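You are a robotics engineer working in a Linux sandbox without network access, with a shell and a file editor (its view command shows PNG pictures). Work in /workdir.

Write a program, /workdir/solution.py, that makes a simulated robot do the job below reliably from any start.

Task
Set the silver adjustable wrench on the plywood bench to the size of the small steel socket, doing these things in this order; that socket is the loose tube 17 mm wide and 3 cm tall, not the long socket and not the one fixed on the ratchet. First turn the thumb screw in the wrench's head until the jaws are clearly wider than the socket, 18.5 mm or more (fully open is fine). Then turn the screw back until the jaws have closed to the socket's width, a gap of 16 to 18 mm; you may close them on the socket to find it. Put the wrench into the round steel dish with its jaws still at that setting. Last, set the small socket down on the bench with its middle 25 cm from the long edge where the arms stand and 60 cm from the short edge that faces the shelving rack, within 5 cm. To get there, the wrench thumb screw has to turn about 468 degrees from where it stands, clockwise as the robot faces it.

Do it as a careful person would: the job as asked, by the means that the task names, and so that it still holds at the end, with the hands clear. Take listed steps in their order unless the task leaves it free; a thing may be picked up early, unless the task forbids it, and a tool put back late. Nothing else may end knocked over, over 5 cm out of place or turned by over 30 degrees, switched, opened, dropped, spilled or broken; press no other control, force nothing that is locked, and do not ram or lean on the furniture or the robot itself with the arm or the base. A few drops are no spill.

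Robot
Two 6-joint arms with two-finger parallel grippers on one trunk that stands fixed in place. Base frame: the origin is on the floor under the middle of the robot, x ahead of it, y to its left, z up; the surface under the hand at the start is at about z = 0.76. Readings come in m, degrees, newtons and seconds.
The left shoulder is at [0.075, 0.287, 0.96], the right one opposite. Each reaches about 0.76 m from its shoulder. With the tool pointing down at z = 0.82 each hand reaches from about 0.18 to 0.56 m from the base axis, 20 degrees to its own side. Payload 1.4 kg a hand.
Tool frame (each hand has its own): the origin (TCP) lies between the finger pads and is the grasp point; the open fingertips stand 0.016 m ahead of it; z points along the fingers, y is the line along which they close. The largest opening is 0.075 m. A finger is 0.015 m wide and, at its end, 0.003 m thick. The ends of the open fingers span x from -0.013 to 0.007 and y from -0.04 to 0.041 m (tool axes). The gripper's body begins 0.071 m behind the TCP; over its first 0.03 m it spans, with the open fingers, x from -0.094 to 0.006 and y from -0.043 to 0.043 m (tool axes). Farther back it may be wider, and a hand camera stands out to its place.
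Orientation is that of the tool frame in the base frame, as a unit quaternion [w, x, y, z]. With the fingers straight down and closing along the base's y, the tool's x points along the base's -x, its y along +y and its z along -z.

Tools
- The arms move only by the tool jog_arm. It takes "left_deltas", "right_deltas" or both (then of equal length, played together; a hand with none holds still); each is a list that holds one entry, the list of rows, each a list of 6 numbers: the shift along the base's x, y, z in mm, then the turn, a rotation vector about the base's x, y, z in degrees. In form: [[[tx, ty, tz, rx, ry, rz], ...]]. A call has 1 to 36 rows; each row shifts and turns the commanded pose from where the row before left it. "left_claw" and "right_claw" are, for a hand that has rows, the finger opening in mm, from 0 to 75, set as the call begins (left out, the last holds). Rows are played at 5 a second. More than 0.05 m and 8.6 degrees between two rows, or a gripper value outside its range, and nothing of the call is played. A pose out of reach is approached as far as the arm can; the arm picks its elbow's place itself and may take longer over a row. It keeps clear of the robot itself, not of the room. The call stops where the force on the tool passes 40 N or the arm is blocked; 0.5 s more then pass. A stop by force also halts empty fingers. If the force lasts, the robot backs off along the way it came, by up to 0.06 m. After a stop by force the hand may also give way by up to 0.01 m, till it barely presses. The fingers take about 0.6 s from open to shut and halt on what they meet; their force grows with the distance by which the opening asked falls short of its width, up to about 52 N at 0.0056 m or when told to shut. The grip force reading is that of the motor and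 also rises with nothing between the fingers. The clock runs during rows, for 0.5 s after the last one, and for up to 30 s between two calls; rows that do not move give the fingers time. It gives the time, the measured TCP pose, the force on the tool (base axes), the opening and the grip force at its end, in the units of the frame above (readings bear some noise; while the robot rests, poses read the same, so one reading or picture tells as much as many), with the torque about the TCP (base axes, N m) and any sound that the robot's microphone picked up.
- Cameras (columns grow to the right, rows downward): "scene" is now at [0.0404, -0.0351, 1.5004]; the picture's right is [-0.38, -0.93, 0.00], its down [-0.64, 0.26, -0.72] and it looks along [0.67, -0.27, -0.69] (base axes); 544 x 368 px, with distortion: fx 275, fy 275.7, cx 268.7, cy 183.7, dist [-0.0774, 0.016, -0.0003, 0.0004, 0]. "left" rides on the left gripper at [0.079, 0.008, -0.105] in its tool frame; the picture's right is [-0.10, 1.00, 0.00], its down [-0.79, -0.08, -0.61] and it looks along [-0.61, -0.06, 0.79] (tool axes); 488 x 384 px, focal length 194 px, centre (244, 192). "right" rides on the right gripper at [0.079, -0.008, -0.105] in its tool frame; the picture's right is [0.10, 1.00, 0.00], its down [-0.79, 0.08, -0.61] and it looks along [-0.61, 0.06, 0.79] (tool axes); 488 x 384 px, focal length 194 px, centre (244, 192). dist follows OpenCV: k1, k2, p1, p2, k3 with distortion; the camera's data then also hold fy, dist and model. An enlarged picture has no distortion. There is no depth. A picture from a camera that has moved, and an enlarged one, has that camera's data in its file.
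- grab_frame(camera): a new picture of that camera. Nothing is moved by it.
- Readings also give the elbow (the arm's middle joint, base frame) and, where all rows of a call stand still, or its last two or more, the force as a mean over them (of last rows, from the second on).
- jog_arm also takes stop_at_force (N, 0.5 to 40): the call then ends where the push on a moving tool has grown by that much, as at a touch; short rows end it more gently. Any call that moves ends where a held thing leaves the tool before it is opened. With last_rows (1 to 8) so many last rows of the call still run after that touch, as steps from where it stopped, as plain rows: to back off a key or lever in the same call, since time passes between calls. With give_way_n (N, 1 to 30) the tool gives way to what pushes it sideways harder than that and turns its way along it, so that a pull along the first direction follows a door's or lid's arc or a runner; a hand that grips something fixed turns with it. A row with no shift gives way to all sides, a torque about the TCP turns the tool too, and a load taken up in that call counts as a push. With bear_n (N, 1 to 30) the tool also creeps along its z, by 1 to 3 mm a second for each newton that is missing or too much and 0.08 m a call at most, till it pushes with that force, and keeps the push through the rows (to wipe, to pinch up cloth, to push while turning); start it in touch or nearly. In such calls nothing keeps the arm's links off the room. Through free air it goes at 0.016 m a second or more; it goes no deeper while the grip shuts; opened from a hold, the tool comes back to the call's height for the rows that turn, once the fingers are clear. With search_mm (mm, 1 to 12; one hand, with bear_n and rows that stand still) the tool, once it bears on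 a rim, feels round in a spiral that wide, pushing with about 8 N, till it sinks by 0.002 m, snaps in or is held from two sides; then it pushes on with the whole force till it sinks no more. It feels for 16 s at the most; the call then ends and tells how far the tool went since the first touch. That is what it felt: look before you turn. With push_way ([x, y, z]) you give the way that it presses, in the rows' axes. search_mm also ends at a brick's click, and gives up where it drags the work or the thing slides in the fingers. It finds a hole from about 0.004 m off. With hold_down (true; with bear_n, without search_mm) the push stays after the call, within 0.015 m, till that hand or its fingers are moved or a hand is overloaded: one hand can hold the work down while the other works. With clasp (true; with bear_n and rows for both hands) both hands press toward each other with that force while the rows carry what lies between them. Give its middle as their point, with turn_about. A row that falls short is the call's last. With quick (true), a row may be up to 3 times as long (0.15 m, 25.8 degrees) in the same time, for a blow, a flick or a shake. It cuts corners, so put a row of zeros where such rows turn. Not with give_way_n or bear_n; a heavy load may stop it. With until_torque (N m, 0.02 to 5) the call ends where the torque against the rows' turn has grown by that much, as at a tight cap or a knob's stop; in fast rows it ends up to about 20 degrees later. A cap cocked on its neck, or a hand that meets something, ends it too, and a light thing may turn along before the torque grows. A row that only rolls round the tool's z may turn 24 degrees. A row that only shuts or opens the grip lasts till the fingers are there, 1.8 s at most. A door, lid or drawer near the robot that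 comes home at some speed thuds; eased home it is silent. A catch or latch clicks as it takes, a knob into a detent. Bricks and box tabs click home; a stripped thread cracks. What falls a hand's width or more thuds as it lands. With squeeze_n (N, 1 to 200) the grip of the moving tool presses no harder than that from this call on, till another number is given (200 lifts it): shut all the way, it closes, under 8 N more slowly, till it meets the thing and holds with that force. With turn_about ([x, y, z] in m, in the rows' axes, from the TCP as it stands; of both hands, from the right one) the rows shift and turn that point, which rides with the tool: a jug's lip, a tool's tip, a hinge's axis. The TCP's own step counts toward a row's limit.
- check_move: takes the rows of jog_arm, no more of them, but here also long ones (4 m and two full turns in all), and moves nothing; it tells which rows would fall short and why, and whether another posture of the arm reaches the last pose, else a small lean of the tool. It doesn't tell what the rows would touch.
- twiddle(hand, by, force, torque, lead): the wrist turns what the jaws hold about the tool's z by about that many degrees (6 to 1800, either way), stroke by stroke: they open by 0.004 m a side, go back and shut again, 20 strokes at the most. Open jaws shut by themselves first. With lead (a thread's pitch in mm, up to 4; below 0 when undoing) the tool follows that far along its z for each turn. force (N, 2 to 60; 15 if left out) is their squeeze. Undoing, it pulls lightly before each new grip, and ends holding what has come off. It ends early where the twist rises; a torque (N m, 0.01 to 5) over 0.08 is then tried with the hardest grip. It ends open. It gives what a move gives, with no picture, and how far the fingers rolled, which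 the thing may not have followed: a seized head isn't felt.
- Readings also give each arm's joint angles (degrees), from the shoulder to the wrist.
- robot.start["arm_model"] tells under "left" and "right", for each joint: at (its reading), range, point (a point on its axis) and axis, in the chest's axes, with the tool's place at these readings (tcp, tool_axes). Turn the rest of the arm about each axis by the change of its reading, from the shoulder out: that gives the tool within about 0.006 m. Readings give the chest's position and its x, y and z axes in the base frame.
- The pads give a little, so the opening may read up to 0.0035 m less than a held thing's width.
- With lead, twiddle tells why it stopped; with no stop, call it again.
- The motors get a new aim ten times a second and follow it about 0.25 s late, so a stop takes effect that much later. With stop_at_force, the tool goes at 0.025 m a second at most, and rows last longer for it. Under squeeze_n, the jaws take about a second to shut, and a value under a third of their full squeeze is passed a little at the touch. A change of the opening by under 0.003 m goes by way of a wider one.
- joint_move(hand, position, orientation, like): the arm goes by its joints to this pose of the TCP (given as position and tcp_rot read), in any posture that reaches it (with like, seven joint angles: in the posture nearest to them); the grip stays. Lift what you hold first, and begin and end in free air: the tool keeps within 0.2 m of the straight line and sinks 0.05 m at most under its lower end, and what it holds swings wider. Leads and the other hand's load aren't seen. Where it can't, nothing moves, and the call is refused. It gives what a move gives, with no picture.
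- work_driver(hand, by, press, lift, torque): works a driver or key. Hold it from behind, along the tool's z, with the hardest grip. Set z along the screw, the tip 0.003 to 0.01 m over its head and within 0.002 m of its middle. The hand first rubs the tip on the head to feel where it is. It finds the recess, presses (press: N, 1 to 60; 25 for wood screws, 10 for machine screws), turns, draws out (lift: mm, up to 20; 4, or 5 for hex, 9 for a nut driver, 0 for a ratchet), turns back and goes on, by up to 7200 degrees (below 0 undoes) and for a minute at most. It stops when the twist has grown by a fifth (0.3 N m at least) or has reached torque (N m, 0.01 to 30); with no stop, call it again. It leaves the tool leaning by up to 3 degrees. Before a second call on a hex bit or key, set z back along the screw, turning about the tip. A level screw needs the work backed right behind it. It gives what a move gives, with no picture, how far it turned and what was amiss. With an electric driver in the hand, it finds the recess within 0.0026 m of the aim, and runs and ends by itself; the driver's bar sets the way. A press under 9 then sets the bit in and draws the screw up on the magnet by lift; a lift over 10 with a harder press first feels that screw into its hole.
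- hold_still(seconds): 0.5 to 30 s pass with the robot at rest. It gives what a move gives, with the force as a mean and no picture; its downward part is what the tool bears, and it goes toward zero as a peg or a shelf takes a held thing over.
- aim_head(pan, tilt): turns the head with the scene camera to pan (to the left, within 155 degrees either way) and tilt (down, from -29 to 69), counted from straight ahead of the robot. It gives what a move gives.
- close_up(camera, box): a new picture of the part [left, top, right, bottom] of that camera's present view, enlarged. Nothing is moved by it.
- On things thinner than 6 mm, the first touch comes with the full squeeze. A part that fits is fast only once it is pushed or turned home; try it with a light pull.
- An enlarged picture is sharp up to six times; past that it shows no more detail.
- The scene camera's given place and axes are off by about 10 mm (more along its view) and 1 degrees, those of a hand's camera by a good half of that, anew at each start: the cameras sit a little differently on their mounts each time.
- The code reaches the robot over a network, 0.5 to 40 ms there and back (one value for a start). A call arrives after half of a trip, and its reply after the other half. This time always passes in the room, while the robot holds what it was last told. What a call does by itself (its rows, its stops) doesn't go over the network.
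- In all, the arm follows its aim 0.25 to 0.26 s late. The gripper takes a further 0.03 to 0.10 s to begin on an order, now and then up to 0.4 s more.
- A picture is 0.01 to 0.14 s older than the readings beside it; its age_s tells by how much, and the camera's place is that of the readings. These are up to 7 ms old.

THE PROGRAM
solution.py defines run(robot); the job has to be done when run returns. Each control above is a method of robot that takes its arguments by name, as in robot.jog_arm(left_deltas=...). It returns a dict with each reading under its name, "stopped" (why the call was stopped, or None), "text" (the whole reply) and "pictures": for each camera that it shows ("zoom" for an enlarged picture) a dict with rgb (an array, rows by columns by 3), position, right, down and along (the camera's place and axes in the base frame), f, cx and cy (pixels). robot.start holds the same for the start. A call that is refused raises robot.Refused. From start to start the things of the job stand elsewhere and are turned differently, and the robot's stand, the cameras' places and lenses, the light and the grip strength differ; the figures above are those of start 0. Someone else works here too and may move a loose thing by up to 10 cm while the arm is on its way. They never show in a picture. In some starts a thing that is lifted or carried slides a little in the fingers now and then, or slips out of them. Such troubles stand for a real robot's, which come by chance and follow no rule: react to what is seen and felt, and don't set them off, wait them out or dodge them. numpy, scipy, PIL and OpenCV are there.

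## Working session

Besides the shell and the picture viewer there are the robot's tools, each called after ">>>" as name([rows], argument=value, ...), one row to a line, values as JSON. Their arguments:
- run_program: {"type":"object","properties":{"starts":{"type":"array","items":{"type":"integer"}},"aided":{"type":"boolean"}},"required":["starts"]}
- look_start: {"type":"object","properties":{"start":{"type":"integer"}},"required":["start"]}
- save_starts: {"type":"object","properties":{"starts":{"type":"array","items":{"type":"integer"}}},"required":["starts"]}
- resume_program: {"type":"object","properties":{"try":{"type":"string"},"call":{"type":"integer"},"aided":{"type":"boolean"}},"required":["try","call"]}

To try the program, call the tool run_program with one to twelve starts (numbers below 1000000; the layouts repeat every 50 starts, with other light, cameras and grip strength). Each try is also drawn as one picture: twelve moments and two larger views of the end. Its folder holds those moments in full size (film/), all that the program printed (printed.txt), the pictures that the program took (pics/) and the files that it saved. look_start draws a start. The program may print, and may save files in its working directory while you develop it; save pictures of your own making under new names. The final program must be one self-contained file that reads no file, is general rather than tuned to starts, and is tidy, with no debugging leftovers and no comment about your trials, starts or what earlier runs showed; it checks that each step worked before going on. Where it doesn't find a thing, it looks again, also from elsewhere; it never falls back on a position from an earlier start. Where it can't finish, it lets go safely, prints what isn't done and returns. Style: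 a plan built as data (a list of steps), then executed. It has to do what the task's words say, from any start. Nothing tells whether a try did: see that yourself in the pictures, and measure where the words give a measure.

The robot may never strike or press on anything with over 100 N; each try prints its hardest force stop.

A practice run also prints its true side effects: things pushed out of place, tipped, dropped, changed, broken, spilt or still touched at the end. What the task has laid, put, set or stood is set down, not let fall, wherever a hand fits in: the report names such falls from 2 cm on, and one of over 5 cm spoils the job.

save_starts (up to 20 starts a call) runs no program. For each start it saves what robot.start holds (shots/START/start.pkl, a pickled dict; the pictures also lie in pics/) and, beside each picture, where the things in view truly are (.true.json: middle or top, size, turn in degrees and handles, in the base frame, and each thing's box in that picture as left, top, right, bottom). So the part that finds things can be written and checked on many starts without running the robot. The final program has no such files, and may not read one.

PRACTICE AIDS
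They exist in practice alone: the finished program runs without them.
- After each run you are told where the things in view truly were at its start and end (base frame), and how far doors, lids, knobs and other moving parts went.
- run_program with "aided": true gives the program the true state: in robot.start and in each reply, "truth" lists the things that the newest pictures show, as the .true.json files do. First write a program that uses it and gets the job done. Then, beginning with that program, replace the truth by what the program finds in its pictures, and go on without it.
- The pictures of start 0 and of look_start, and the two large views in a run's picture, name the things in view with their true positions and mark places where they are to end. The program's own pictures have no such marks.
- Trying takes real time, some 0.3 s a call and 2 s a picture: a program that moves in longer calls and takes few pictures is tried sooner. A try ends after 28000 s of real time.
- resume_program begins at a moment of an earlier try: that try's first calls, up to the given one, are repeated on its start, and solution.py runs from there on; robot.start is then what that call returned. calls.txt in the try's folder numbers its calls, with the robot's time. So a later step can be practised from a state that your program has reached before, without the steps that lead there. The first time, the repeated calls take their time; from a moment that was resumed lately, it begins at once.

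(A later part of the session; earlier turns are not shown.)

>>> run_program(starts=[155,205,255,305,206,207,210,212,213,214,217,219], aided=true)

```text
start 155: the program ran to its end; ended at 401 s after 317 calls; force stops 0; side effects: none; picture: runs/019_start155/film.png
truly, at the start (base frame, m): adjustable wrench middle [0.622, 0.029, 0.765], turned -72.0 degrees; steel parts dish middle [0.451, -0.19, 0.781], turned -45.0 degrees; small 7/16 inch socket middle [0.51, -0.021, 0.774], turned -61.0 degrees; plywood bench top top [0.55, 0.06, 0.76], turned -90.0 degrees
truly, at the end (base frame, m): wrench thumb screw middle [0.644, -0.011, 0.765], turned to 1657.1 degrees (shut 0.0, open 2276.0); adjustable wrench middle [0.633, 0.027, 0.765], turned -76.0 degrees; steel parts dish middle [0.451, -0.19, 0.781], turned -45.0 degrees; small 7/16 inch socket middle [0.51, -0.021, 0.774], turned -61.0 degrees; plywood bench top top [0.55, 0.06, 0.76], turned -90.0 degrees
truly, parts that move: wrench thumb screw turns from 0 (shut) to 2276 (open) degrees: 1657.1 at the start, 1657.1 to 1657.1 on the way, 1657.1 at the end; hose connector release collar slides from 0 (shut) to 4 (open) mm: -0 at the start, -0 to -0 on the way, -0 at the end; wrench sliding jaw slides from 0 (shut) to 22 (open) mm: 15.7 at the start, 15.6 to 15.7 on the way, 15.6 at the end; red supply valve lever turns from 0 (shut) to 90 (open) degrees: 0 at the start, 0 to 0 on the way, 0 at the end
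39 Setback while trying to open the jaws: something holds the left hand back
88 Setback while trying to open the jaws: something holds the left hand back
136 Setback while trying to open the jaws: something holds the left hand back
182 Setback while trying to open the jaws: something holds the left hand back
230 Setback while trying to open the jaws: something holds the left hand back
278 Setback while trying to open the jaws: something holds the left hand back
327 Setback while trying to open the jaws: something holds the left hand back
376 Setback while trying to open the jaws: something holds the left hand back
401 Not done: open the jaws; close the jaws to the socket's width; put the wrench into the dish; set the socket down at its place; take the hands away

start 205: the program ran to its end; ended at 525 s after 718 calls; force stops 0; side effects: small socket on the floor; picture: runs/019_start205/film.png
truly, at the start (base frame, m): adjustable wrench middle [0.622, 0.029, 0.765], turned -72.0 degrees; steel parts dish middle [0.451, -0.19, 0.781], turned -45.0 degrees; small 7/16 inch socket middle [0.51, -0.021, 0.774], turned -61.0 degrees; plywood bench top top [0.55, 0.06, 0.76], turned -90.0 degrees
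truly, at the end (base frame, m): wrench thumb screw middle [0.436, -0.185, 0.785], turned to 1848.1 degrees (shut 0.0, open 2276.0); adjustable wrench middle [0.474, -0.185, 0.794], turned 179.0 degrees; steel parts dish middle [0.451, -0.19, 0.781], turned -45.0 degrees; plywood bench top top [0.55, 0.06, 0.76], turned -90.0 degrees; wrench sliding jaw middle [0.419, -0.197, 0.781], slid to 0.0175 (shut 0.0, open 0.022)
truly, parts that move: wrench thumb screw turns from 0 (shut) to 2276 (open) degrees: 1657.1 at the start, 1656.5 to 2146.3 on the way, 1848.1 at the end; wrench sliding jaw slides from 0 (shut) to 22 (open) mm: 15.7 at the start, 15.6 to 20.3 on the way, 17.5 at the end; hose connector release collar slides from 0 (shut) to 4 (open) mm: -0 at the start, -0 to -0 on the way, -0 at the end; ratchet square drive turns from 0 (shut) to 360 (open) degrees: -0 at the start, -0 to -0 on the way, -0 at the end
39 Setback while trying to open the jaws: something holds the left hand back
84 Setback while trying to open the jaws: something holds the left hand back
406 Setback while trying to set the socket down at its place: the place is out of the left arm's reach
471 Setback while trying to set the socket down at its place: the socket is not in the fingers
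484 Setback while trying to set the socket down at its place: the socket was not found
492 Setback while trying to set the socket down at its place: the socket was not found
500 Setback while trying to set the socket down at its place: the socket was not found
508 Setback while trying to set the socket down at its place: the socket was not found
516 Setback while trying to set the socket down at its place: the socket was not found
523 Setback while trying to set the socket down at its place: the socket was not found
523 Not done: set the socket down at its place; take the hands away

start 255: the program ran to its end; ended at 423 s after 631 calls; force stops 0; side effects: none; picture: runs/019_start255/film.png
truly, at the start (base frame, m): adjustable wrench middle [0.622, 0.029, 0.765], turned -72.0 degrees; steel parts dish middle [0.451, -0.19, 0.781], turned -45.0 degrees; small 7/16 inch socket middle [0.51, -0.021, 0.774], turned -61.0 degrees; plywood bench top top [0.55, 0.06, 0.76], turned -90.0 degrees
truly, at the end (base frame, m): wrench thumb screw middle [0.439, -0.188, 0.786], turned to 1824.4 degrees (shut 0.0, open 2276.0); adjustable wrench middle [0.477, -0.188, 0.795], turned 179.0 degrees; steel parts dish middle [0.451, -0.19, 0.781], turned -45.0 degrees; small 7/16 inch socket middle [0.52, 0.216, 0.769], turned 96.0 degrees; plywood bench top top [0.55, 0.06, 0.76], turned -90.0 degrees; wrench sliding jaw middle [0.422, -0.2, 0.781], slid to 0.0172 (shut 0.0, open 0.022)
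truly, parts that move: wrench thumb screw turns from 0 (shut) to 2276 (open) degrees: 1657.1 at the start, 1656.2 to 2129.3 on the way, 1824.4 at the end; wrench sliding jaw slides from 0 (shut) to 22 (open) mm: 15.7 at the start, 15.6 to 20.1 on the way, 17.2 at the end; hose connector release collar slides from 0 (shut) to 4 (open) mm: -0 at the start, -0 to -0 on the way, -0 at the end; ratchet square drive turns from 0 (shut) to 360 (open) degrees: -0 at the start, -0 to -0 on the way, -0 at the end
306 Setback while trying to set the socket down at its place: the place is out of the left arm's reach
370 Setback while trying to set the socket down at its place: the socket is not in the fingers
383 Setback while trying to set the socket down at its place: the socket was not found
391 Setback while trying to set the socket down at its place: the socket was not found
399 Setback while trying to set the socket down at its place: the socket was not found
406 Setback while trying to set the socket down at its place: the socket was not found
414 Setback while trying to set the socket down at its place: the socket was not found
422 Setback while trying to set the socket down at its place: the socket was not found
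422 Not done: set the socket down at its place; take the hands away

start 305: the program ran to its end; ended at 394 s after 317 calls; force stops 0; side effects: none; picture: runs/019_start305/film.png
truly, at the start (base frame, m): adjustable wrench middle [0.622, 0.029, 0.765], turned -72.0 degrees; steel parts dish middle [0.451, -0.19, 0.781], turned -45.0 degrees; small 7/16 inch socket middle [0.51, -0.021, 0.774], turned -61.0 degrees; plywood bench top top [0.55, 0.06, 0.76], turned -90.0 degrees
truly, at the end (base frame, m): wrench thumb screw middle [0.645, -0.012, 0.765], turned to 1657.1 degrees (shut 0.0, open 2276.0); adjustable wrench middle [0.637, 0.026, 0.765], turned -80.0 degrees; steel parts dish middle [0.451, -0.19, 0.781], turned -45.0 degrees; small 7/16 inch socket middle [0.51, -0.021, 0.774], turned -61.0 degrees; plywood bench top top [0.55, 0.06, 0.76], turned -90.0 degrees
truly, parts that move: wrench sliding jaw slides from 0 (shut) to 22 (open) mm: 15.7 at the start, 15.6 to 15.7 on the way, 15.6 at the end; wrench thumb screw turns from 0 (shut) to 2276 (open) degrees: 1657.1 at the start, 1657.1 to 1657.1 on the way, 1657.1 at the end; hose connector release collar slides from 0 (shut) to 4 (open) mm: -0 at the start, -0 to -0 on the way, -0 at the end
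43 Setback while trying to open the jaws: something holds the left hand back
90 Setback while trying to open the jaws: something holds the left hand back
136 Setback while trying to open the jaws: something holds the left hand back
183 Setback while trying to open the jaws: something holds the left hand back
230 Setback while trying to open the jaws: something holds the left hand back
277 Setback while trying to open the jaws: something holds the left hand back
323 Setback while trying to open the jaws: something holds the left hand back
371 Setback while trying to open the jaws: something holds the left hand back
394 Not done: open the jaws; close the jaws to the socket's width; put the wrench into the dish; set the socket down at its place; take the hands away

start 206: the program ran to its end; ended at 314 s after 259 calls; force stops 0; side effects: none; picture: runs/019_start206/film.png
truly, at the start (base frame, m): adjustable wrench middle [0.554, 0.152, 0.765], turned -74.0 degrees; steel parts dish middle [0.524, -0.166, 0.781], turned -174.0 degrees; small 7/16 inch socket middle [0.449, -0.019, 0.774], turned -79.0 degrees; plywood bench top top [0.55, 0.06, 0.76], turned -90.0 degrees
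truly, at the end (base frame, m): adjustable wrench middle [0.543, -0.171, 0.794], turned 179.0 degrees; steel parts dish middle [0.524, -0.166, 0.781], turned -174.0 degrees; small 7/16 inch socket middle [0.556, 0.231, 0.774], turned -48.0 degrees; plywood bench top top [0.55, 0.06, 0.76], turned -90.0 degrees
truly, parts that move: wrench thumb screw turns from 0 (shut) to 2276 (open) degrees: 1657.1 at the start, 1657 to 2117 on the way, 1800.9 at the end; wrench sliding jaw slides from 0 (shut) to 22 (open) mm: 15.7 at the start, 15.6 to 20 on the way, 17 at the end; hose connector release collar slides from 0 (shut) to 4 (open) mm: -0 at the start, -0 to -0 on the way, -0 at the end; ratchet square drive turns from 0 (shut) to 360 (open) degrees: -0 at the start, -0 to -0 on the way, -0 at the end
27 Setback while trying to open the jaws: the place is out of the left arm's reach
314 Done.

start 207: the program ran to its end; ended at 340 s after 286 calls; force stops 0; side effects: none; picture: runs/019_start207/film.png
truly, at the start (base frame, m): adjustable wrench middle [0.475, 0.031, 0.765], turned -98.0 degrees; steel parts dish middle [0.438, -0.16, 0.781], turned -157.0 degrees; small 7/16 inch socket middle [0.312, -0.021, 0.774], turned -128.0 degrees; plywood bench top top [0.5, 0.06, 0.76], turned -90.0 degrees; wrench sliding jaw middle [0.479, -0.027, 0.766], slid to 0.0157 (shut 0.0, open 0.022)
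truly, at the end (base frame, m): adjustable wrench middle [0.453, -0.164, 0.793], turned 178.0 degrees; steel parts dish middle [0.438, -0.16, 0.781], turned -157.0 degrees; small 7/16 inch socket middle [0.508, 0.225, 0.774], turned -83.0 degrees; plywood bench top top [0.5, 0.06, 0.76], turned -90.0 degrees
truly, parts that move: wrench sliding jaw slides from 0 (shut) to 22 (open) mm: 15.7 at the start, 15.6 to 20.2 on the way, 16.8 at the end; wrench thumb screw turns from 0 (shut) to 2276 (open) degrees: 1657.1 at the start, 1657 to 2133.7 on the way, 1782.9 at the end
340 Done.

start 210: the program ran to its end; ended at 416 s after 353 calls; force stops 0; side effects: none; picture: runs/019_start210/film.png
truly, at the start (base frame, m): adjustable wrench middle [0.455, -0.022, 0.765], turned -137.0 degrees; steel parts dish middle [0.577, -0.229, 0.781], turned -78.0 degrees; small 7/16 inch socket middle [0.358, -0.165, 0.774], turned -146.0 degrees; plywood bench top top [0.55, -0.04, 0.76], turned -90.0 degrees; wrench sliding jaw middle [0.421, -0.07, 0.766], slid to 0.0157 (shut 0.0, open 0.022)
truly, at the end (base frame, m): wrench thumb screw middle [0.568, -0.237, 0.786], turned to 1786.1 degrees (shut 0.0, open 2276.0); adjustable wrench middle [0.604, -0.224, 0.795], turned -162.0 degrees; steel parts dish middle [0.577, -0.229, 0.781], turned -78.0 degrees; small 7/16 inch socket middle [0.559, 0.115, 0.774], turned -103.0 degrees; plywood bench top top [0.55, -0.04, 0.76], turned -90.0 degrees
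truly, parts that move: wrench sliding jaw slides from 0 (shut) to 22 (open) mm: 15.7 at the start, 15.6 to 20.4 on the way, 16.9 at the end; wrench thumb screw turns from 0 (shut) to 2276 (open) degrees: 1657.1 at the start, 1657 to 2154.7 on the way, 1786.1 at the end; hose connector release collar slides from 0 (shut) to 4 (open) mm: -0 at the start, -0 to -0 on the way, -0 at the end; red supply valve lever turns from 0 (shut) to 90 (open) degrees: 0 at the start, 0 to 0 on the way, 0 at the end; pipe repair clamp sprung half turns from 0 (shut) to 60 (open) degrees: 16.4 at the start, 16.4 to 16.4 on the way, 16.4 at the end
315 Setback while trying to set the socket down at its place: the place is out of the left arm's reach
415 Done.

start 212: the program ran to its end; ended at 356 s after 310 calls; force stops 0; side effects: none; picture: runs/019_start212/film.png
truly, at the start (base frame, m): wrench thumb screw middle [0.433, 0.096, 0.765], turned to 1657.1 degrees (shut 0.0, open 2276.0); adjustable wrench middle [0.441, 0.134, 0.765], turned -103.0 degrees; steel parts dish middle [0.409, -0.121, 0.781], turned 92.0 degrees; small 7/16 inch socket middle [0.353, 0.033, 0.774], turned -130.0 degrees; plywood bench top top [0.5, 0.06, 0.76], turned -90.0 degrees; wrench sliding jaw middle [0.439, 0.076, 0.766], slid to 0.0157 (shut 0.0, open 0.022)
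truly, at the end (base frame, m): wrench thumb screw middle [0.401, -0.12, 0.786], turned to 1836.3 degrees (shut 0.0, open 2276.0); adjustable wrench middle [0.431, -0.143, 0.795], turned 140.0 degrees; steel parts dish middle [0.409, -0.121, 0.781], turned 92.0 degrees; small 7/16 inch socket middle [0.511, 0.211, 0.774], turned -86.0 degrees; plywood bench top top [0.5, 0.06, 0.76], turned -90.0 degrees
truly, parts that move: wrench thumb screw turns from 0 (shut) to 2276 (open) degrees: 1657.1 at the start, 1657.1 to 2128.1 on the way, 1836.3 at the end; wrench sliding jaw slides from 0 (shut) to 22 (open) mm: 15.7 at the start, 15.7 to 20.1 on the way, 17.3 at the end
43 Setback while trying to open the jaws: something holds the right hand back
356 Done.

start 213: the program ran to its end; ended at 323 s after 300 calls; force stops 0; side effects: none; picture: runs/019_start213/film.png
truly, at the start (base frame, m): adjustable wrench middle [0.413, 0.007, 0.765], turned -74.0 degrees; steel parts dish middle [0.451, -0.278, 0.781], turned -118.0 degrees; small 7/16 inch socket middle [0.241, -0.075, 0.774], turned -144.0 degrees; plywood bench top top [0.45, -0.04, 0.76], turned -90.0 degrees; wrench sliding jaw middle [0.441, -0.044, 0.766], slid to 0.0157 (shut 0.0, open 0.022)
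truly, at the end (base frame, m): wrench thumb screw middle [0.437, -0.285, 0.785], turned to 1834.1 degrees (shut 0.0, open 2276.0); adjustable wrench middle [0.475, -0.287, 0.794], turned 176.0 degrees; steel parts dish middle [0.451, -0.278, 0.781], turned -118.0 degrees; small 7/16 inch socket middle [0.463, 0.117, 0.774], turned -145.0 degrees; plywood bench top top [0.45, -0.04, 0.76], turned -90.0 degrees; wrench sliding jaw middle [0.419, -0.296, 0.781], slid to 0.0173 (shut 0.0, open 0.022)
truly, parts that move: wrench sliding jaw slides from 0 (shut) to 22 (open) mm: 15.7 at the start, 15.6 to 19.9 on the way, 17.3 at the end; wrench thumb screw turns from 0 (shut) to 2276 (open) degrees: 1657.1 at the start, 1657 to 2106.6 on the way, 1834.1 at the end; hose connector release collar slides from 0 (shut) to 4 (open) mm: -0 at the start, -0 to -0 on the way, -0 at the end; red supply valve lever turns from 0 (shut) to 90 (open) degrees: 0 at the start, 0 to 0 on the way, 0 at the end; ratchet square drive turns from 0 (shut) to 360 (open) degrees: -0 at the start, -0 to -0 on the way, -0 at the end
323 Done.

start 214: the program ran to its end; ended at 324 s after 281 calls; force stops 0; side effects: none; picture: runs/019_start214/film.png
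truly, at the start (base frame, m): adjustable wrench middle [0.432, 0.031, 0.765], turned -69.0 degrees; steel parts dish middle [0.415, -0.189, 0.781], turned 99.0 degrees; small 7/16 inch socket middle [0.304, 0.011, 0.774], turned 58.0 degrees; plywood bench top top [0.45, 0.01, 0.76], turned -90.0 degrees
truly, at the end (base frame, m): adjustable wrench middle [0.438, -0.19, 0.794], turned 179.0 degrees; steel parts dish middle [0.415, -0.189, 0.781], turned 99.0 degrees; small 7/16 inch socket middle [0.456, 0.161, 0.774], turned 57.0 degrees; plywood bench top top [0.45, 0.01, 0.76], turned -90.0 degrees; wrench sliding jaw middle [0.383, -0.202, 0.781], slid to 0.0174 (shut 0.0, open 0.022)
truly, parts that move: wrench thumb screw turns from 0 (shut) to 2276 (open) degrees: 1657.1 at the start, 1657 to 2134.6 on the way, 1837.1 at the end; wrench sliding jaw slides from 0 (shut) to 22 (open) mm: 15.7 at the start, 15.6 to 20.2 on the way, 17.4 at the end; hose connector release collar slides from 0 (shut) to 4 (open) mm: -0 at the start, -0 to -0 on the way, -0 at the end; red supply valve lever turns from 0 (shut) to 90 (open) degrees: 0 at the start, 0 to 0 on the way, 0 at the end; blue bleed cock turns from 0 (shut) to 90 (open) degrees: 0 at the start, 0 to 0 on the way, 0 at the end; ratchet square drive turns from 0 (shut) to 360 (open) degrees: -0 at the start, -0 to -0 on the way, -0 at the end
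324 Done.

start 217: the program ran to its end; ended at 345 s after 286 calls; force stops 0; side effects: none; picture: runs/019_start217/film.png
truly, at the start (base frame, m): adjustable wrench middle [0.517, 0.14, 0.765], turned -69.0 degrees; steel parts dish middle [0.567, -0.141, 0.781], turned 97.0 degrees; small 7/16 inch socket middle [0.392, -0.019, 0.774], turned 146.0 degrees; plywood bench top top [0.5, 0.06, 0.76], turned -90.0 degrees
truly, at the end (base frame, m): adjustable wrench middle [0.587, -0.135, 0.794], turned -162.0 degrees; steel parts dish middle [0.567, -0.141, 0.781], turned 97.0 degrees; small 7/16 inch socket middle [0.514, 0.207, 0.774], turned -151.0 degrees; plywood bench top top [0.5, 0.06, 0.76], turned -90.0 degrees
truly, parts that move: wrench thumb screw turns from 0 (shut) to 2276 (open) degrees: 1657.1 at the start, 1657.1 to 2092.8 on the way, 1805 at the end; wrench sliding jaw slides from 0 (shut) to 22 (open) mm: 15.7 at the start, 15.6 to 19.8 on the way, 17 at the end; hose connector release collar slides from 0 (shut) to 4 (open) mm: -0 at the start, -0 to -0 on the way, -0 at the end; red supply valve lever turns from 0 (shut) to 90 (open) degrees: 0 at the start, 0 to 0 on the way, 0 at the end
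344 Done.

start 219: the program ran to its end; ended at 329 s after 285 calls; force stops 0; side effects: none; picture: runs/019_start219/film.png
truly, at the start (base frame, m): wrench thumb screw middle [0.362, 0.07, 0.765], turned to 1657.1 degrees (shut 0.0, open 2276.0); adjustable wrench middle [0.375, 0.107, 0.765], turned -110.0 degrees; steel parts dish middle [0.312, -0.168, 0.781], turned 57.0 degrees; small 7/16 inch socket middle [0.255, -0.004, 0.774], turned -123.0 degrees; plywood bench top top [0.45, 0.01, 0.76], turned -90.0 degrees; wrench sliding jaw middle [0.366, 0.049, 0.766], slid to 0.0157 (shut 0.0, open 0.022)
truly, at the end (base frame, m): adjustable wrench middle [0.338, -0.171, 0.795], turned -179.0 degrees; steel parts dish middle [0.312, -0.168, 0.781], turned 57.0 degrees; small 7/16 inch socket middle [0.454, 0.188, 0.774], turned -124.0 degrees; plywood bench top top [0.45, 0.01, 0.76], turned -90.0 degrees; wrench sliding jaw middle [0.284, -0.185, 0.781], slid to 0.0168 (shut 0.0, open 0.022)
truly, parts that move: wrench thumb screw turns from 0 (shut) to 2276 (open) degrees: 1657.1 at the start, 1657.1 to 2115.7 on the way, 1780.7 at the end; wrench sliding jaw slides from 0 (shut) to 22 (open) mm: 15.7 at the start, 15.6 to 20 on the way, 16.8 at the end; ratchet square drive turns from 0 (shut) to 360 (open) degrees: -0 at the start, -0 to -0 on the way, -0 at the end
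329 Done.
```

```bash
cd /workdir; ls; ls runs | tail -30; cat dev/src/a_geom.py dev/src/b_vision.py
```

```text
__pycache__
dev
pics
runs
shots
solution.py
start0
017_start122
017_start153
017_start155
017_start193
017_start209
017_start221
017_start233
017_start246
018_start155
018_start202
018_start205
018_start215
018_start231
018_start233
018_start241
018_start255
018_start259
018_start305
019_start155
019_start205
019_start206
019_start207
019_start210
019_start212
019_start213
019_start214
019_start217
019_start219
019_start255
019_start305
"""Set the adjustable wrench to the small socket's size, stow it in the dish, place the socket.

The wrench lies flat on the bench while a shut fingertip rolls its thumb screw, stroke by
stroke; the hand camera measures the gap between the jaws after each stroke.
Lengths are in m and angles in degrees; poses are 4 x 4 matrices in the base frame.
"""
from collections import namedtuple

import cv2
import numpy as np
from scipy.spatial.transform import Rotation

MM = 0.001
BENCH_Z = 0.76


class Setback(Exception):
    """Something did not go as meant; the step may be tried again after a new look."""


# ---------------------------------------------------------------- geometry

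def frame(at=(0, 0, 0), yaw=0.0, pitch=0.0, roll=0.0):
    pose = np.eye(4)
    pose[:3, :3] = Rotation.from_euler("ZYX", [yaw, pitch, roll], degrees=True).as_matrix()
    pose[:3, 3] = at
    return pose


def transform(pose, points):
    """Points given in a pose's frame (or in each of many poses), in the frame outside it."""
    return np.asarray(points) @ np.swapaxes(pose[..., :3, :3], -1, -2) + (
        pose[:3, 3] if pose.ndim == 2 else pose[..., None, :3, 3])


def raised(pose, height):
    return frame((0, 0, height)) @ pose


def backed(tool, distance):
    """A tool pose drawn back along its fingers."""
    return tool @ frame((0, 0, -distance))


def bearing(vector):
    return np.degrees(np.arctan2(vector[1], vector[0]))


def level(pose):
    return frame(pose[:3, 3], bearing(pose[:3, 0]))


def apart(a, b):
    """Distance between two poses along the bench."""
    return np.linalg.norm(a[:2, 3] - b[:2, 3])


def turn_between(a, b):
    return Rotation.from_matrix(b[:3, :3] @ a[:3, :3].T).as_rotvec(degrees=True)


def pieces(corners, step):
    """A polyline cut into short directed pieces: N x 2 x 3."""
    cuts = [np.linspace(a, b, max(1, round(np.linalg.norm(b - a) / step)) + 1)
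            for a, b in zip(corners[:-1], corners[1:])]
    return np.concatenate([np.stack([cut[:-1], cut[1:]], 1) for cut in cuts])


def circle(radius, height, count=48):
    angle = np.linspace(0, 2 * np.pi, count + 1)
    return np.stack([radius * np.cos(angle), radius * np.sin(angle), np.full(count + 1, height)], 1)


# ---------------------------------------------------------------- shapes of the things

# Top face of the wrench. Its frame stands on the bench under the thumb screw, with x along
# the screw toward the sliding jaw and y toward the handle. The sliding jaw is drawn shut.
WRENCH_BODY = MM * np.array([
    (14.1, -13.3, 10.6), (14.7, -8.2, 10.8), (10.9, -5.3, 9.4), (9.0, -0.7, 8.8), (8.5, 4.4, 8.5),
    (10.1, 11.7, 8.0), (13.1, 18.5, 7.4), (30.1, 55.6, 7.3), (48.6, 95.0, 7.1), (49.2, 99.8, 7.4),
    (45.4, 105.3, 7.3), (39.2, 106.4, 7.1), (33.9, 102.9, 7.3), (14.0, 54.5, 7.9), (-0.7, 21.9, 8.4),
    (-4.3, 15.0, 8.9), (-7.4, 10.0, 9.0), (-13.6, 4.7, 9.0), (-22.8, -0.9, 8.9), (-25.6, -3.7, 9.6),
    (-29.0, -8.5, 10.9), (-29.9, -13.3, 10.6), (-29.1, -18.6, 10.1), (-26.5, -24.1, 9.5),
    (-21.4, -30.0, 8.6), (-18.9, -30.4, 8.1), (-18.5, -15.4, 10.5), (-16.7, -13.5, 11.3),
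    (-4.0, -13.4, 11.0)])
WRENCH_JAW = MM * np.array([
    (-18.8, -14.8, 11.2), (-18.9, -31.0, 8.7), (-16.6, -30.9, 8.3), (-12.1, -26.3, 9.0),
    (-8.3, -20.0, 9.8), (-6.8, -14.7, 10.3)])
HANDLE = frame((-2.3 * MM, 1.0 * MM, 0), yaw=66)    # x runs along the handle toward its tail
WRENCH_TAIL = 0.113                                 # along the handle, from the screw
SCREW_CREST = frame((2 * MM, 0, 10 * MM))
USUAL_GAP = 0.017

SOCKET_RADIUS, SOCKET_HEIGHT = 0.0085, 0.028
DISH_RADIUS, DISH_HEIGHT, DISH_FLOOR = 0.074, 0.042, 0.012
BENCH_DEPTH, BENCH_LENGTH = 0.76, 1.52

# outline: counter-clockwise from above; jaw: the part that slides along x by the gap;
# grain: the size of detail that a search has to resolve; turns: whether its yaw shows.
Shape = namedtuple("Shape", "outline jaw grain turns")
SHAPES = {
    "dish": Shape(circle(DISH_RADIUS, DISH_HEIGHT), None, 3 * MM, False),
    "wrench": Shape(WRENCH_BODY, WRENCH_JAW, 1.5 * MM, True),
    "socket": Shape(circle(SOCKET_RADIUS, SOCKET_HEIGHT), None, 1 * MM, False),
}
# The bench's frame lies in the corner between the arms' long edge and the rack's short edge,
# which is on the left; x runs away from the arms, so the top covers negative y.
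BENCH = Shape(np.array([(0, 0, 0), (0, -BENCH_LENGTH, 0), (BENCH_DEPTH, -BENCH_LENGTH, 0),
                        (BENCH_DEPTH, 0, 0), (0, 0, 0)], float), None, 20 * MM, True)

# One finger in the tool frame, y counted outward from its pad: front edge and rear edge.
FINGER_FRONT = MM * np.array([(6.3, 0, 16), (6.3, 1.8, 16), (7.3, 6.1, -11.9), (7.9, 17.5, -40),
                              (8, 24, -55)])
FINGER_REAR = MM * np.array([(-60, 0, -58), (-37.6, 0, -25), (-9.6, 0, 16)])
PALM = MM * np.array([(8, -45, -60), (8, 45, -60), (-94, 45, -71), (-94, -45, -71), (8, -45, -60)])
CAMERA_EDGE = MM * np.array([(100, -32, -90), (100, 32, -90)])
FINGERTIP = frame((-1 * MM, 0, 16 * MM))


def finger(points, opening, side):
    return (points + [0, opening / 2, 0]) * [1, side, 1]


def finger_outline(opening):
    """The fingers' edges that the hand camera sees against the bench."""
    edges = [pieces(FINGER_FRONT[:2], 0.6 * MM), pieces(FINGER_FRONT[1:4], 2 * MM)]
    if opening > 0.03:
        edges.append(pieces(FINGER_REAR[1:], 3 * MM))
    return np.concatenate([finger(np.concatenate(edges), opening, side)[:, ::-side]
                           for side in (1, -1)])


def hand_points(opening):
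    """Points on the parts of the hand that come nearest to things on the bench."""
    rim = pieces(np.r_[FINGER_REAR, FINGER_FRONT], 8 * MM)[:, 0]
    return np.concatenate([finger(rim, opening, 1), finger(rim, opening, -1),
                           pieces(PALM, 0.025)[:, 0], pieces(CAMERA_EDGE, 0.016)[:, 0]])


# ---------------------------------------------------------------- vision

Sighting = namedtuple("Sighting", "pose gap")
Fit = namedtuple("Fit", "values on_edge seen")


def sample(image, pixels):
    pixels = np.clip(pixels, -9, 9999).astype(np.float32)
    return cv2.remap(image, pixels[..., 0], pixels[..., 1], cv2.INTER_LINEAR)


def smoothed(image):
    return cv2.GaussianBlur(image, (0, 0), 1.0)


class View:
    """A picture with its camera. Steel is bluer than plywood in sun and shade alike."""

    def __init__(self, picture, correction=np.eye(4)):
        self.camera = np.eye(4)
        self.camera[:3] = np.array([picture[k] for k in ("right", "down", "along", "position")]).T
        self.camera = correction @ self.camera
        self.focal = np.array([picture["f"], picture.get("fy", picture["f"])])
        self.centre = np.array([picture["cx"], picture["cy"]]) - 0.5
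        self.distortion = picture.get("dist", (0, 0))
        rgb = picture["rgb"].astype(np.float32) + 12
        warm, blue = rgb[..., :2].mean(2), rgb[..., 2]
        self.steel = smoothed(np.log(blue / warm))
        self.wood = np.clip(smoothed(warm - blue) / 200, 0, 1)
        self.dark = -np.sqrt(smoothed(warm)) / 12
        self.clear = np.ones_like(warm)

    def project(self, points):
        local = (np.asarray(points) - self.camera[:3, 3]) @ self.camera[:3, :3]
        ray = local[..., :2] / np.maximum(local[..., 2:], 1e-3)
        square = np.minimum((ray ** 2).sum(-1, keepdims=True), 2.5)
        bend = 1 + self.distortion[0] * square + self.distortion[1] * square ** 2
        return self.centre + self.focal * ray * bend

    def scale(self, point):
        """Pixels to the metre at that point."""
        return self.focal[0] / np.linalg.norm(point - self.camera[:3, 3])

    def box_around(self, points):
        """A box of the picture's own shape, inside the picture, that holds these points."""
        size, pixels = np.array(self.clear.shape[::-1]), self.project(points)
        low, high = np.clip(pixels.min(0), 0, size), np.clip(pixels.max(0), 0, size)
        span = size * np.clip(((high - low) / size).max(), 1 / 6, 1)
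        corner = np.clip((low + high - span) / 2, 0, size - span)
        return [int(round(edge)) for edge in (*corner, *(corner + span))]

    def hull(self, points):
        return cv2.convexHull(np.clip(self.project(points), -5000, 5000).round().astype(np.int32))

    def hide(self, points, margin):
        """Leave out the part of the picture that these points span."""
        hull = self.hull(points)
        cv2.fillConvexPoly(self.clear, hull, 0)
        cv2.polylines(self.clear, [hull], True, 0, 1 + int(2 * margin * self.scale(points[0])))

    def hide_hand(self, tool, opening):
        for side in (1, -1):
            for part in (np.r_[FINGER_REAR, FINGER_FRONT[:3]], np.r_[FINGER_REAR[:1], FINGER_FRONT[2:]]):
                self.hide(transform(tool, finger(part, opening, side)), 1 * MM)
        self.hide(transform(tool, PALM), 1 * MM)

    def hide_beyond(self, bench, depth):
        """Leave out all but the bench's top, from its front edge to that depth."""
        columns, rows = np.meshgrid(*[np.arange(size) for size in self.clear.shape[::-1]])
        camera = np.linalg.inv(bench) @ self.camera
        rays = np.dstack([(np.dstack([columns, rows]) - self.centre) / self.focal,
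                          np.ones_like(rows)]) @ camera[:3, :3].T
        from_edge = camera[0, 3] + rays[..., 0] * camera[2, 3] / np.maximum(-rays[..., 2], 1e-6)
        self.clear[(from_edge < -0.01) | (from_edge > depth)] = 0


def find_edges(view, image, middle, outward, reach):
    """For each point: how far out the image drops most, how clearly, and whether it shows."""
    steps, half = np.linspace(-reach, reach, 25), max(1.0, reach / 8)
    line = middle[:, None] + steps[:, None] * outward[:, None]
    inner, outer = line - half * outward[:, None], line + half * outward[:, None]
    seen = np.minimum(sample(view.clear, inner), sample(view.clear, outer)).min(1) > 0.99
    drop = np.maximum(sample(image, inner) - sample(image, outer), 0)
    best = (drop * (1 - 0.5 * (steps / reach) ** 2)).argmax(1)
    peak = drop[np.arange(len(middle)), best]
    weight = np.maximum(drop - 0.6 * peak[:, None], 0) * (abs(steps - steps[best, None]) <= 2 * half)
    bloom = 0.5
    offset = (weight * steps).sum(1) / (weight.sum(1) + 1e-9) - bloom
    return offset, np.minimum(peak / 0.12, 1) * seen, seen


def fit_outline(view, image, outline, guess, spread, reaches):
    """Vary the values of outline(values) until it lies on edges of the image.

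    The values are held near guess by their spread; reaches are the search widths in pixels.
    """
    guess, spread = np.array(guess, float), np.array(spread, float)
    change, unit = np.zeros(len(guess)), np.eye(len(guess))
    for reach in reaches:
        ends = view.project(outline(guess + change * spread))
        middle, along = ends.mean(1), ends[:, 1] - ends[:, 0]
        outward = along[:, ::-1] * [-1, 1] / (np.linalg.norm(along, axis=1, keepdims=True) + 1e-9)
        offset, clarity, seen = find_edges(view, image, middle, outward, reach)
        nudged = [view.project(outline(guess + (change + 0.01 * d) * spread)).mean(1) for d in unit]
        slope = 100 * ((np.array(nudged) - middle) * outward).sum(2)
        step = np.zeros(len(guess))
        for softness in reach / np.array([1, 2, 4, 4]):
            weight = (clarity / (1 + ((offset - step @ slope) / softness) ** 2) / (reach / 3)) ** 2
            step = np.linalg.solve((slope * weight) @ slope.T + unit, slope @ (weight * offset) - change)
        change += step
    return Fit(guess + change * spread, (abs(offset - step @ slope) < reach / 2) & (clarity > 0.4), seen)


def share(fit):
    """Which share of the outline's visible pieces lie on an edge."""
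    return fit.on_edge.sum() / max(fit.seen.sum(), 1)


def search(view, image, shape, near, reach, yaws):
    """The pose, shifted and turned from near in its own plane, where the shape stands out most."""
    faces = [shape.outline] + ([] if shape.jaw is None else [shape.jaw + [USUAL_GAP, 0, 0]])
    corners, grain = np.concatenate(faces), shape.grain
    low = corners[:, :2].min(0) - 5 * grain
    size = np.ceil((corners[:, :2].max(0) + 5 * grain - low) / grain).astype(int)
    stencil = np.zeros(size[::-1], np.uint8)
    cv2.fillPoly(stencil, [((face[:, :2] - low) / grain * 16).round().astype(np.int32)
                           for face in faces], 255, cv2.LINE_AA, 4)
    stencil = (stencil - stencil.mean()).astype(np.float32) / 255

    half = reach + np.linalg.norm(corners, axis=1).max() + 8 * grain
    xs, ys = np.meshgrid(*[np.arange(-half, half, grain)] * 2)
    pixels = view.project(transform(near, np.dstack([xs, ys, np.full_like(xs, corners[:, 2].mean())])))
    shown = sample(view.clear, pixels) > 0.99
    if not shown.any():
        return None
    plan = sample(image, pixels)
    plan = np.clip((plan - np.percentile(plan[shown], 35)) * shown, 0, 0.3).astype(np.float32)
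    best, pose = 0, None
    for yaw in yaws:
        turn = frame(yaw=yaw)[:2, :2]
        window = cv2.warpAffine(plan, np.c_[turn, (half + turn @ (low - reach)) / grain],
                                (size + int(2 * reach / grain)).tolist(),
                                flags=cv2.WARP_INVERSE_MAP | cv2.INTER_LINEAR)
        _, score, _, at = cv2.minMaxLoc(cv2.matchTemplate(window, stencil, cv2.TM_CCORR))
        if score > best:
            best, pose = score, near @ frame((*turn @ (np.array(at) * grain - reach), 0), yaw)
    return pose


def locate(view, name, near, reach, yaw_reach=180, height_doubt=6 * MM, heights=(0,), strict=False):
    """Where that thing is in the view, near the given pose; None if it isn't clearly there.

    The search is made at each of the heights over near; if strict, nearly all of it has to show.
    """
    shape = SHAPES[name]
    yaws = np.arange(-yaw_reach, yaw_reach + 1, 3) if shape.turns else np.zeros(1)
    fixed = pieces(shape.outline, shape.grain)
    edges = fixed if shape.jaw is None else np.r_[fixed, pieces(shape.jaw, 0.7 * MM)]
    on_jaw = np.arange(len(edges)) >= len(fixed)
    outward = np.cross(edges[:, 1] - edges[:, 0], [0, 0, 1])[:, None]
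    outward /= np.linalg.norm(outward, axis=2, keepdims=True)
    reaches = np.array([4, 4, 3, 3, 2, 2, 1.5, 1.5, 1, 1]) * min(shape.grain / 1.3, 2 * MM)

    def refine(rough, first_gap):
        """Rounded edges look wider or narrower with the light, so the outline may swell."""
        def outline(values):
            gap, swell = values[6:]
            return transform(rough @ frame(values[:3], *values[3:6]),
                             edges + on_jaw[:, None, None] * [gap, 0, 0] + swell * outward)

        fit = fit_outline(view, view.steel, outline, [0, 0, 0, 0, 0, 0, first_gap, 0],
                          [0.01, 0.01, height_doubt, 6, 3, 3, 0.003, 0.3 * MM],
                          np.maximum(reaches * view.scale(rough[:3, 3]), 2))
        return fit, rough @ frame(fit.values[:3], *fit.values[3:6])

    roughs = [search(view, view.steel, shape, raised(near, height), reach, yaws) for height in heights]
    found = [refine(rough, gap) for rough in roughs if rough is not None
             for gap in ((USUAL_GAP, 0.020, 0.013, 0.009) if on_jaw.any() else (0,))]
    if not found:
        return None
    fit, pose = max(found, key=lambda pair: pair[0].on_edge.sum())
    least_seen, least_share = (0.85, 0.8) if strict else (0.45, 0.7)
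    if fit.seen.mean() < least_seen or share(fit) < least_share:
        return None
    return Sighting(pose if shape.turns else frame(pose[:3, 3], bearing(near[:3, 0])),
                    fit.values[6] if fit.on_edge[on_jaw].sum() > 0.55 * on_jaw.sum() else None)


def detail_in_dish(view, dish):
    """How much fine detail shows on the dish's floor, which is smooth when it is empty."""
    xs, ys = np.meshgrid(*[np.arange(-0.05, 0.05, 1 * MM)] * 2)
    floor = sample(view.dark, view.project(transform(dish, np.dstack([xs, ys, np.full_like(xs, DISH_FLOOR)]))))
    return np.percentile(abs(floor - cv2.medianBlur(floor, 5))[np.hypot(xs, ys) < 0.038], 95)


def locate_bench(view):
    """The bench's pose as that view has it, or None."""
    middle = frame((BENCH_DEPTH / 2, -BENCH_LENGTH / 2, 0))
    shape = BENCH._replace(outline=BENCH.outline - middle[:3, 3])
    rough = search(view, view.wood, shape, frame((0.6, 0, BENCH_Z)), 0.4, np.arange(-60, 61, 2))
    if rough is None:
        return None
    edges = pieces(shape.outline, 0.01)
    fit = fit_outline(view, view.wood, lambda v: transform(rough @ frame(v[:3], *v[3:]), edges),
                      np.zeros(6), [0.03, 0.03, 0.015, 2, 1, 1], [12, 12, 8, 8, 5, 5, 3, 3])
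    if fit.on_edge.mean() < 0.4:
        return None
    return rough @ frame(fit.values[:3], *fit.values[3:]) @ np.linalg.inv(middle)


def locate_fingers(view, tool, opening):
    """Where the view shows the fingers, as a pose in the tool's frame; or None."""
    edges = finger_outline(opening)
    across = tool[:3, :3].T @ view.camera[:3, :2]
    reaches = np.array([4, 3, 2, 1.5, 1, 1, 0.7, 0.7]) * MM * view.scale(tool[:3, 3])
    fits = [fit_outline(view, view.dark, lambda v: transform(tool @ frame(v[:3], *v[3:]), edges),
                        [*across @ (x, y), 0, 0, 0], [0.008, 0.008, 0.008, 1, 1, 1], reaches)
            for x in np.linspace(-0.01, 0.01, 5) for y in np.linspace(-0.01, 0.01, 5)]
    fit = max(fits, key=lambda fit: fit.on_edge.sum())
    if fit.seen.mean() < 0.5 or share(fit) < 0.8:
        return None
    return frame(fit.values[:3], *fit.values[3:])
```

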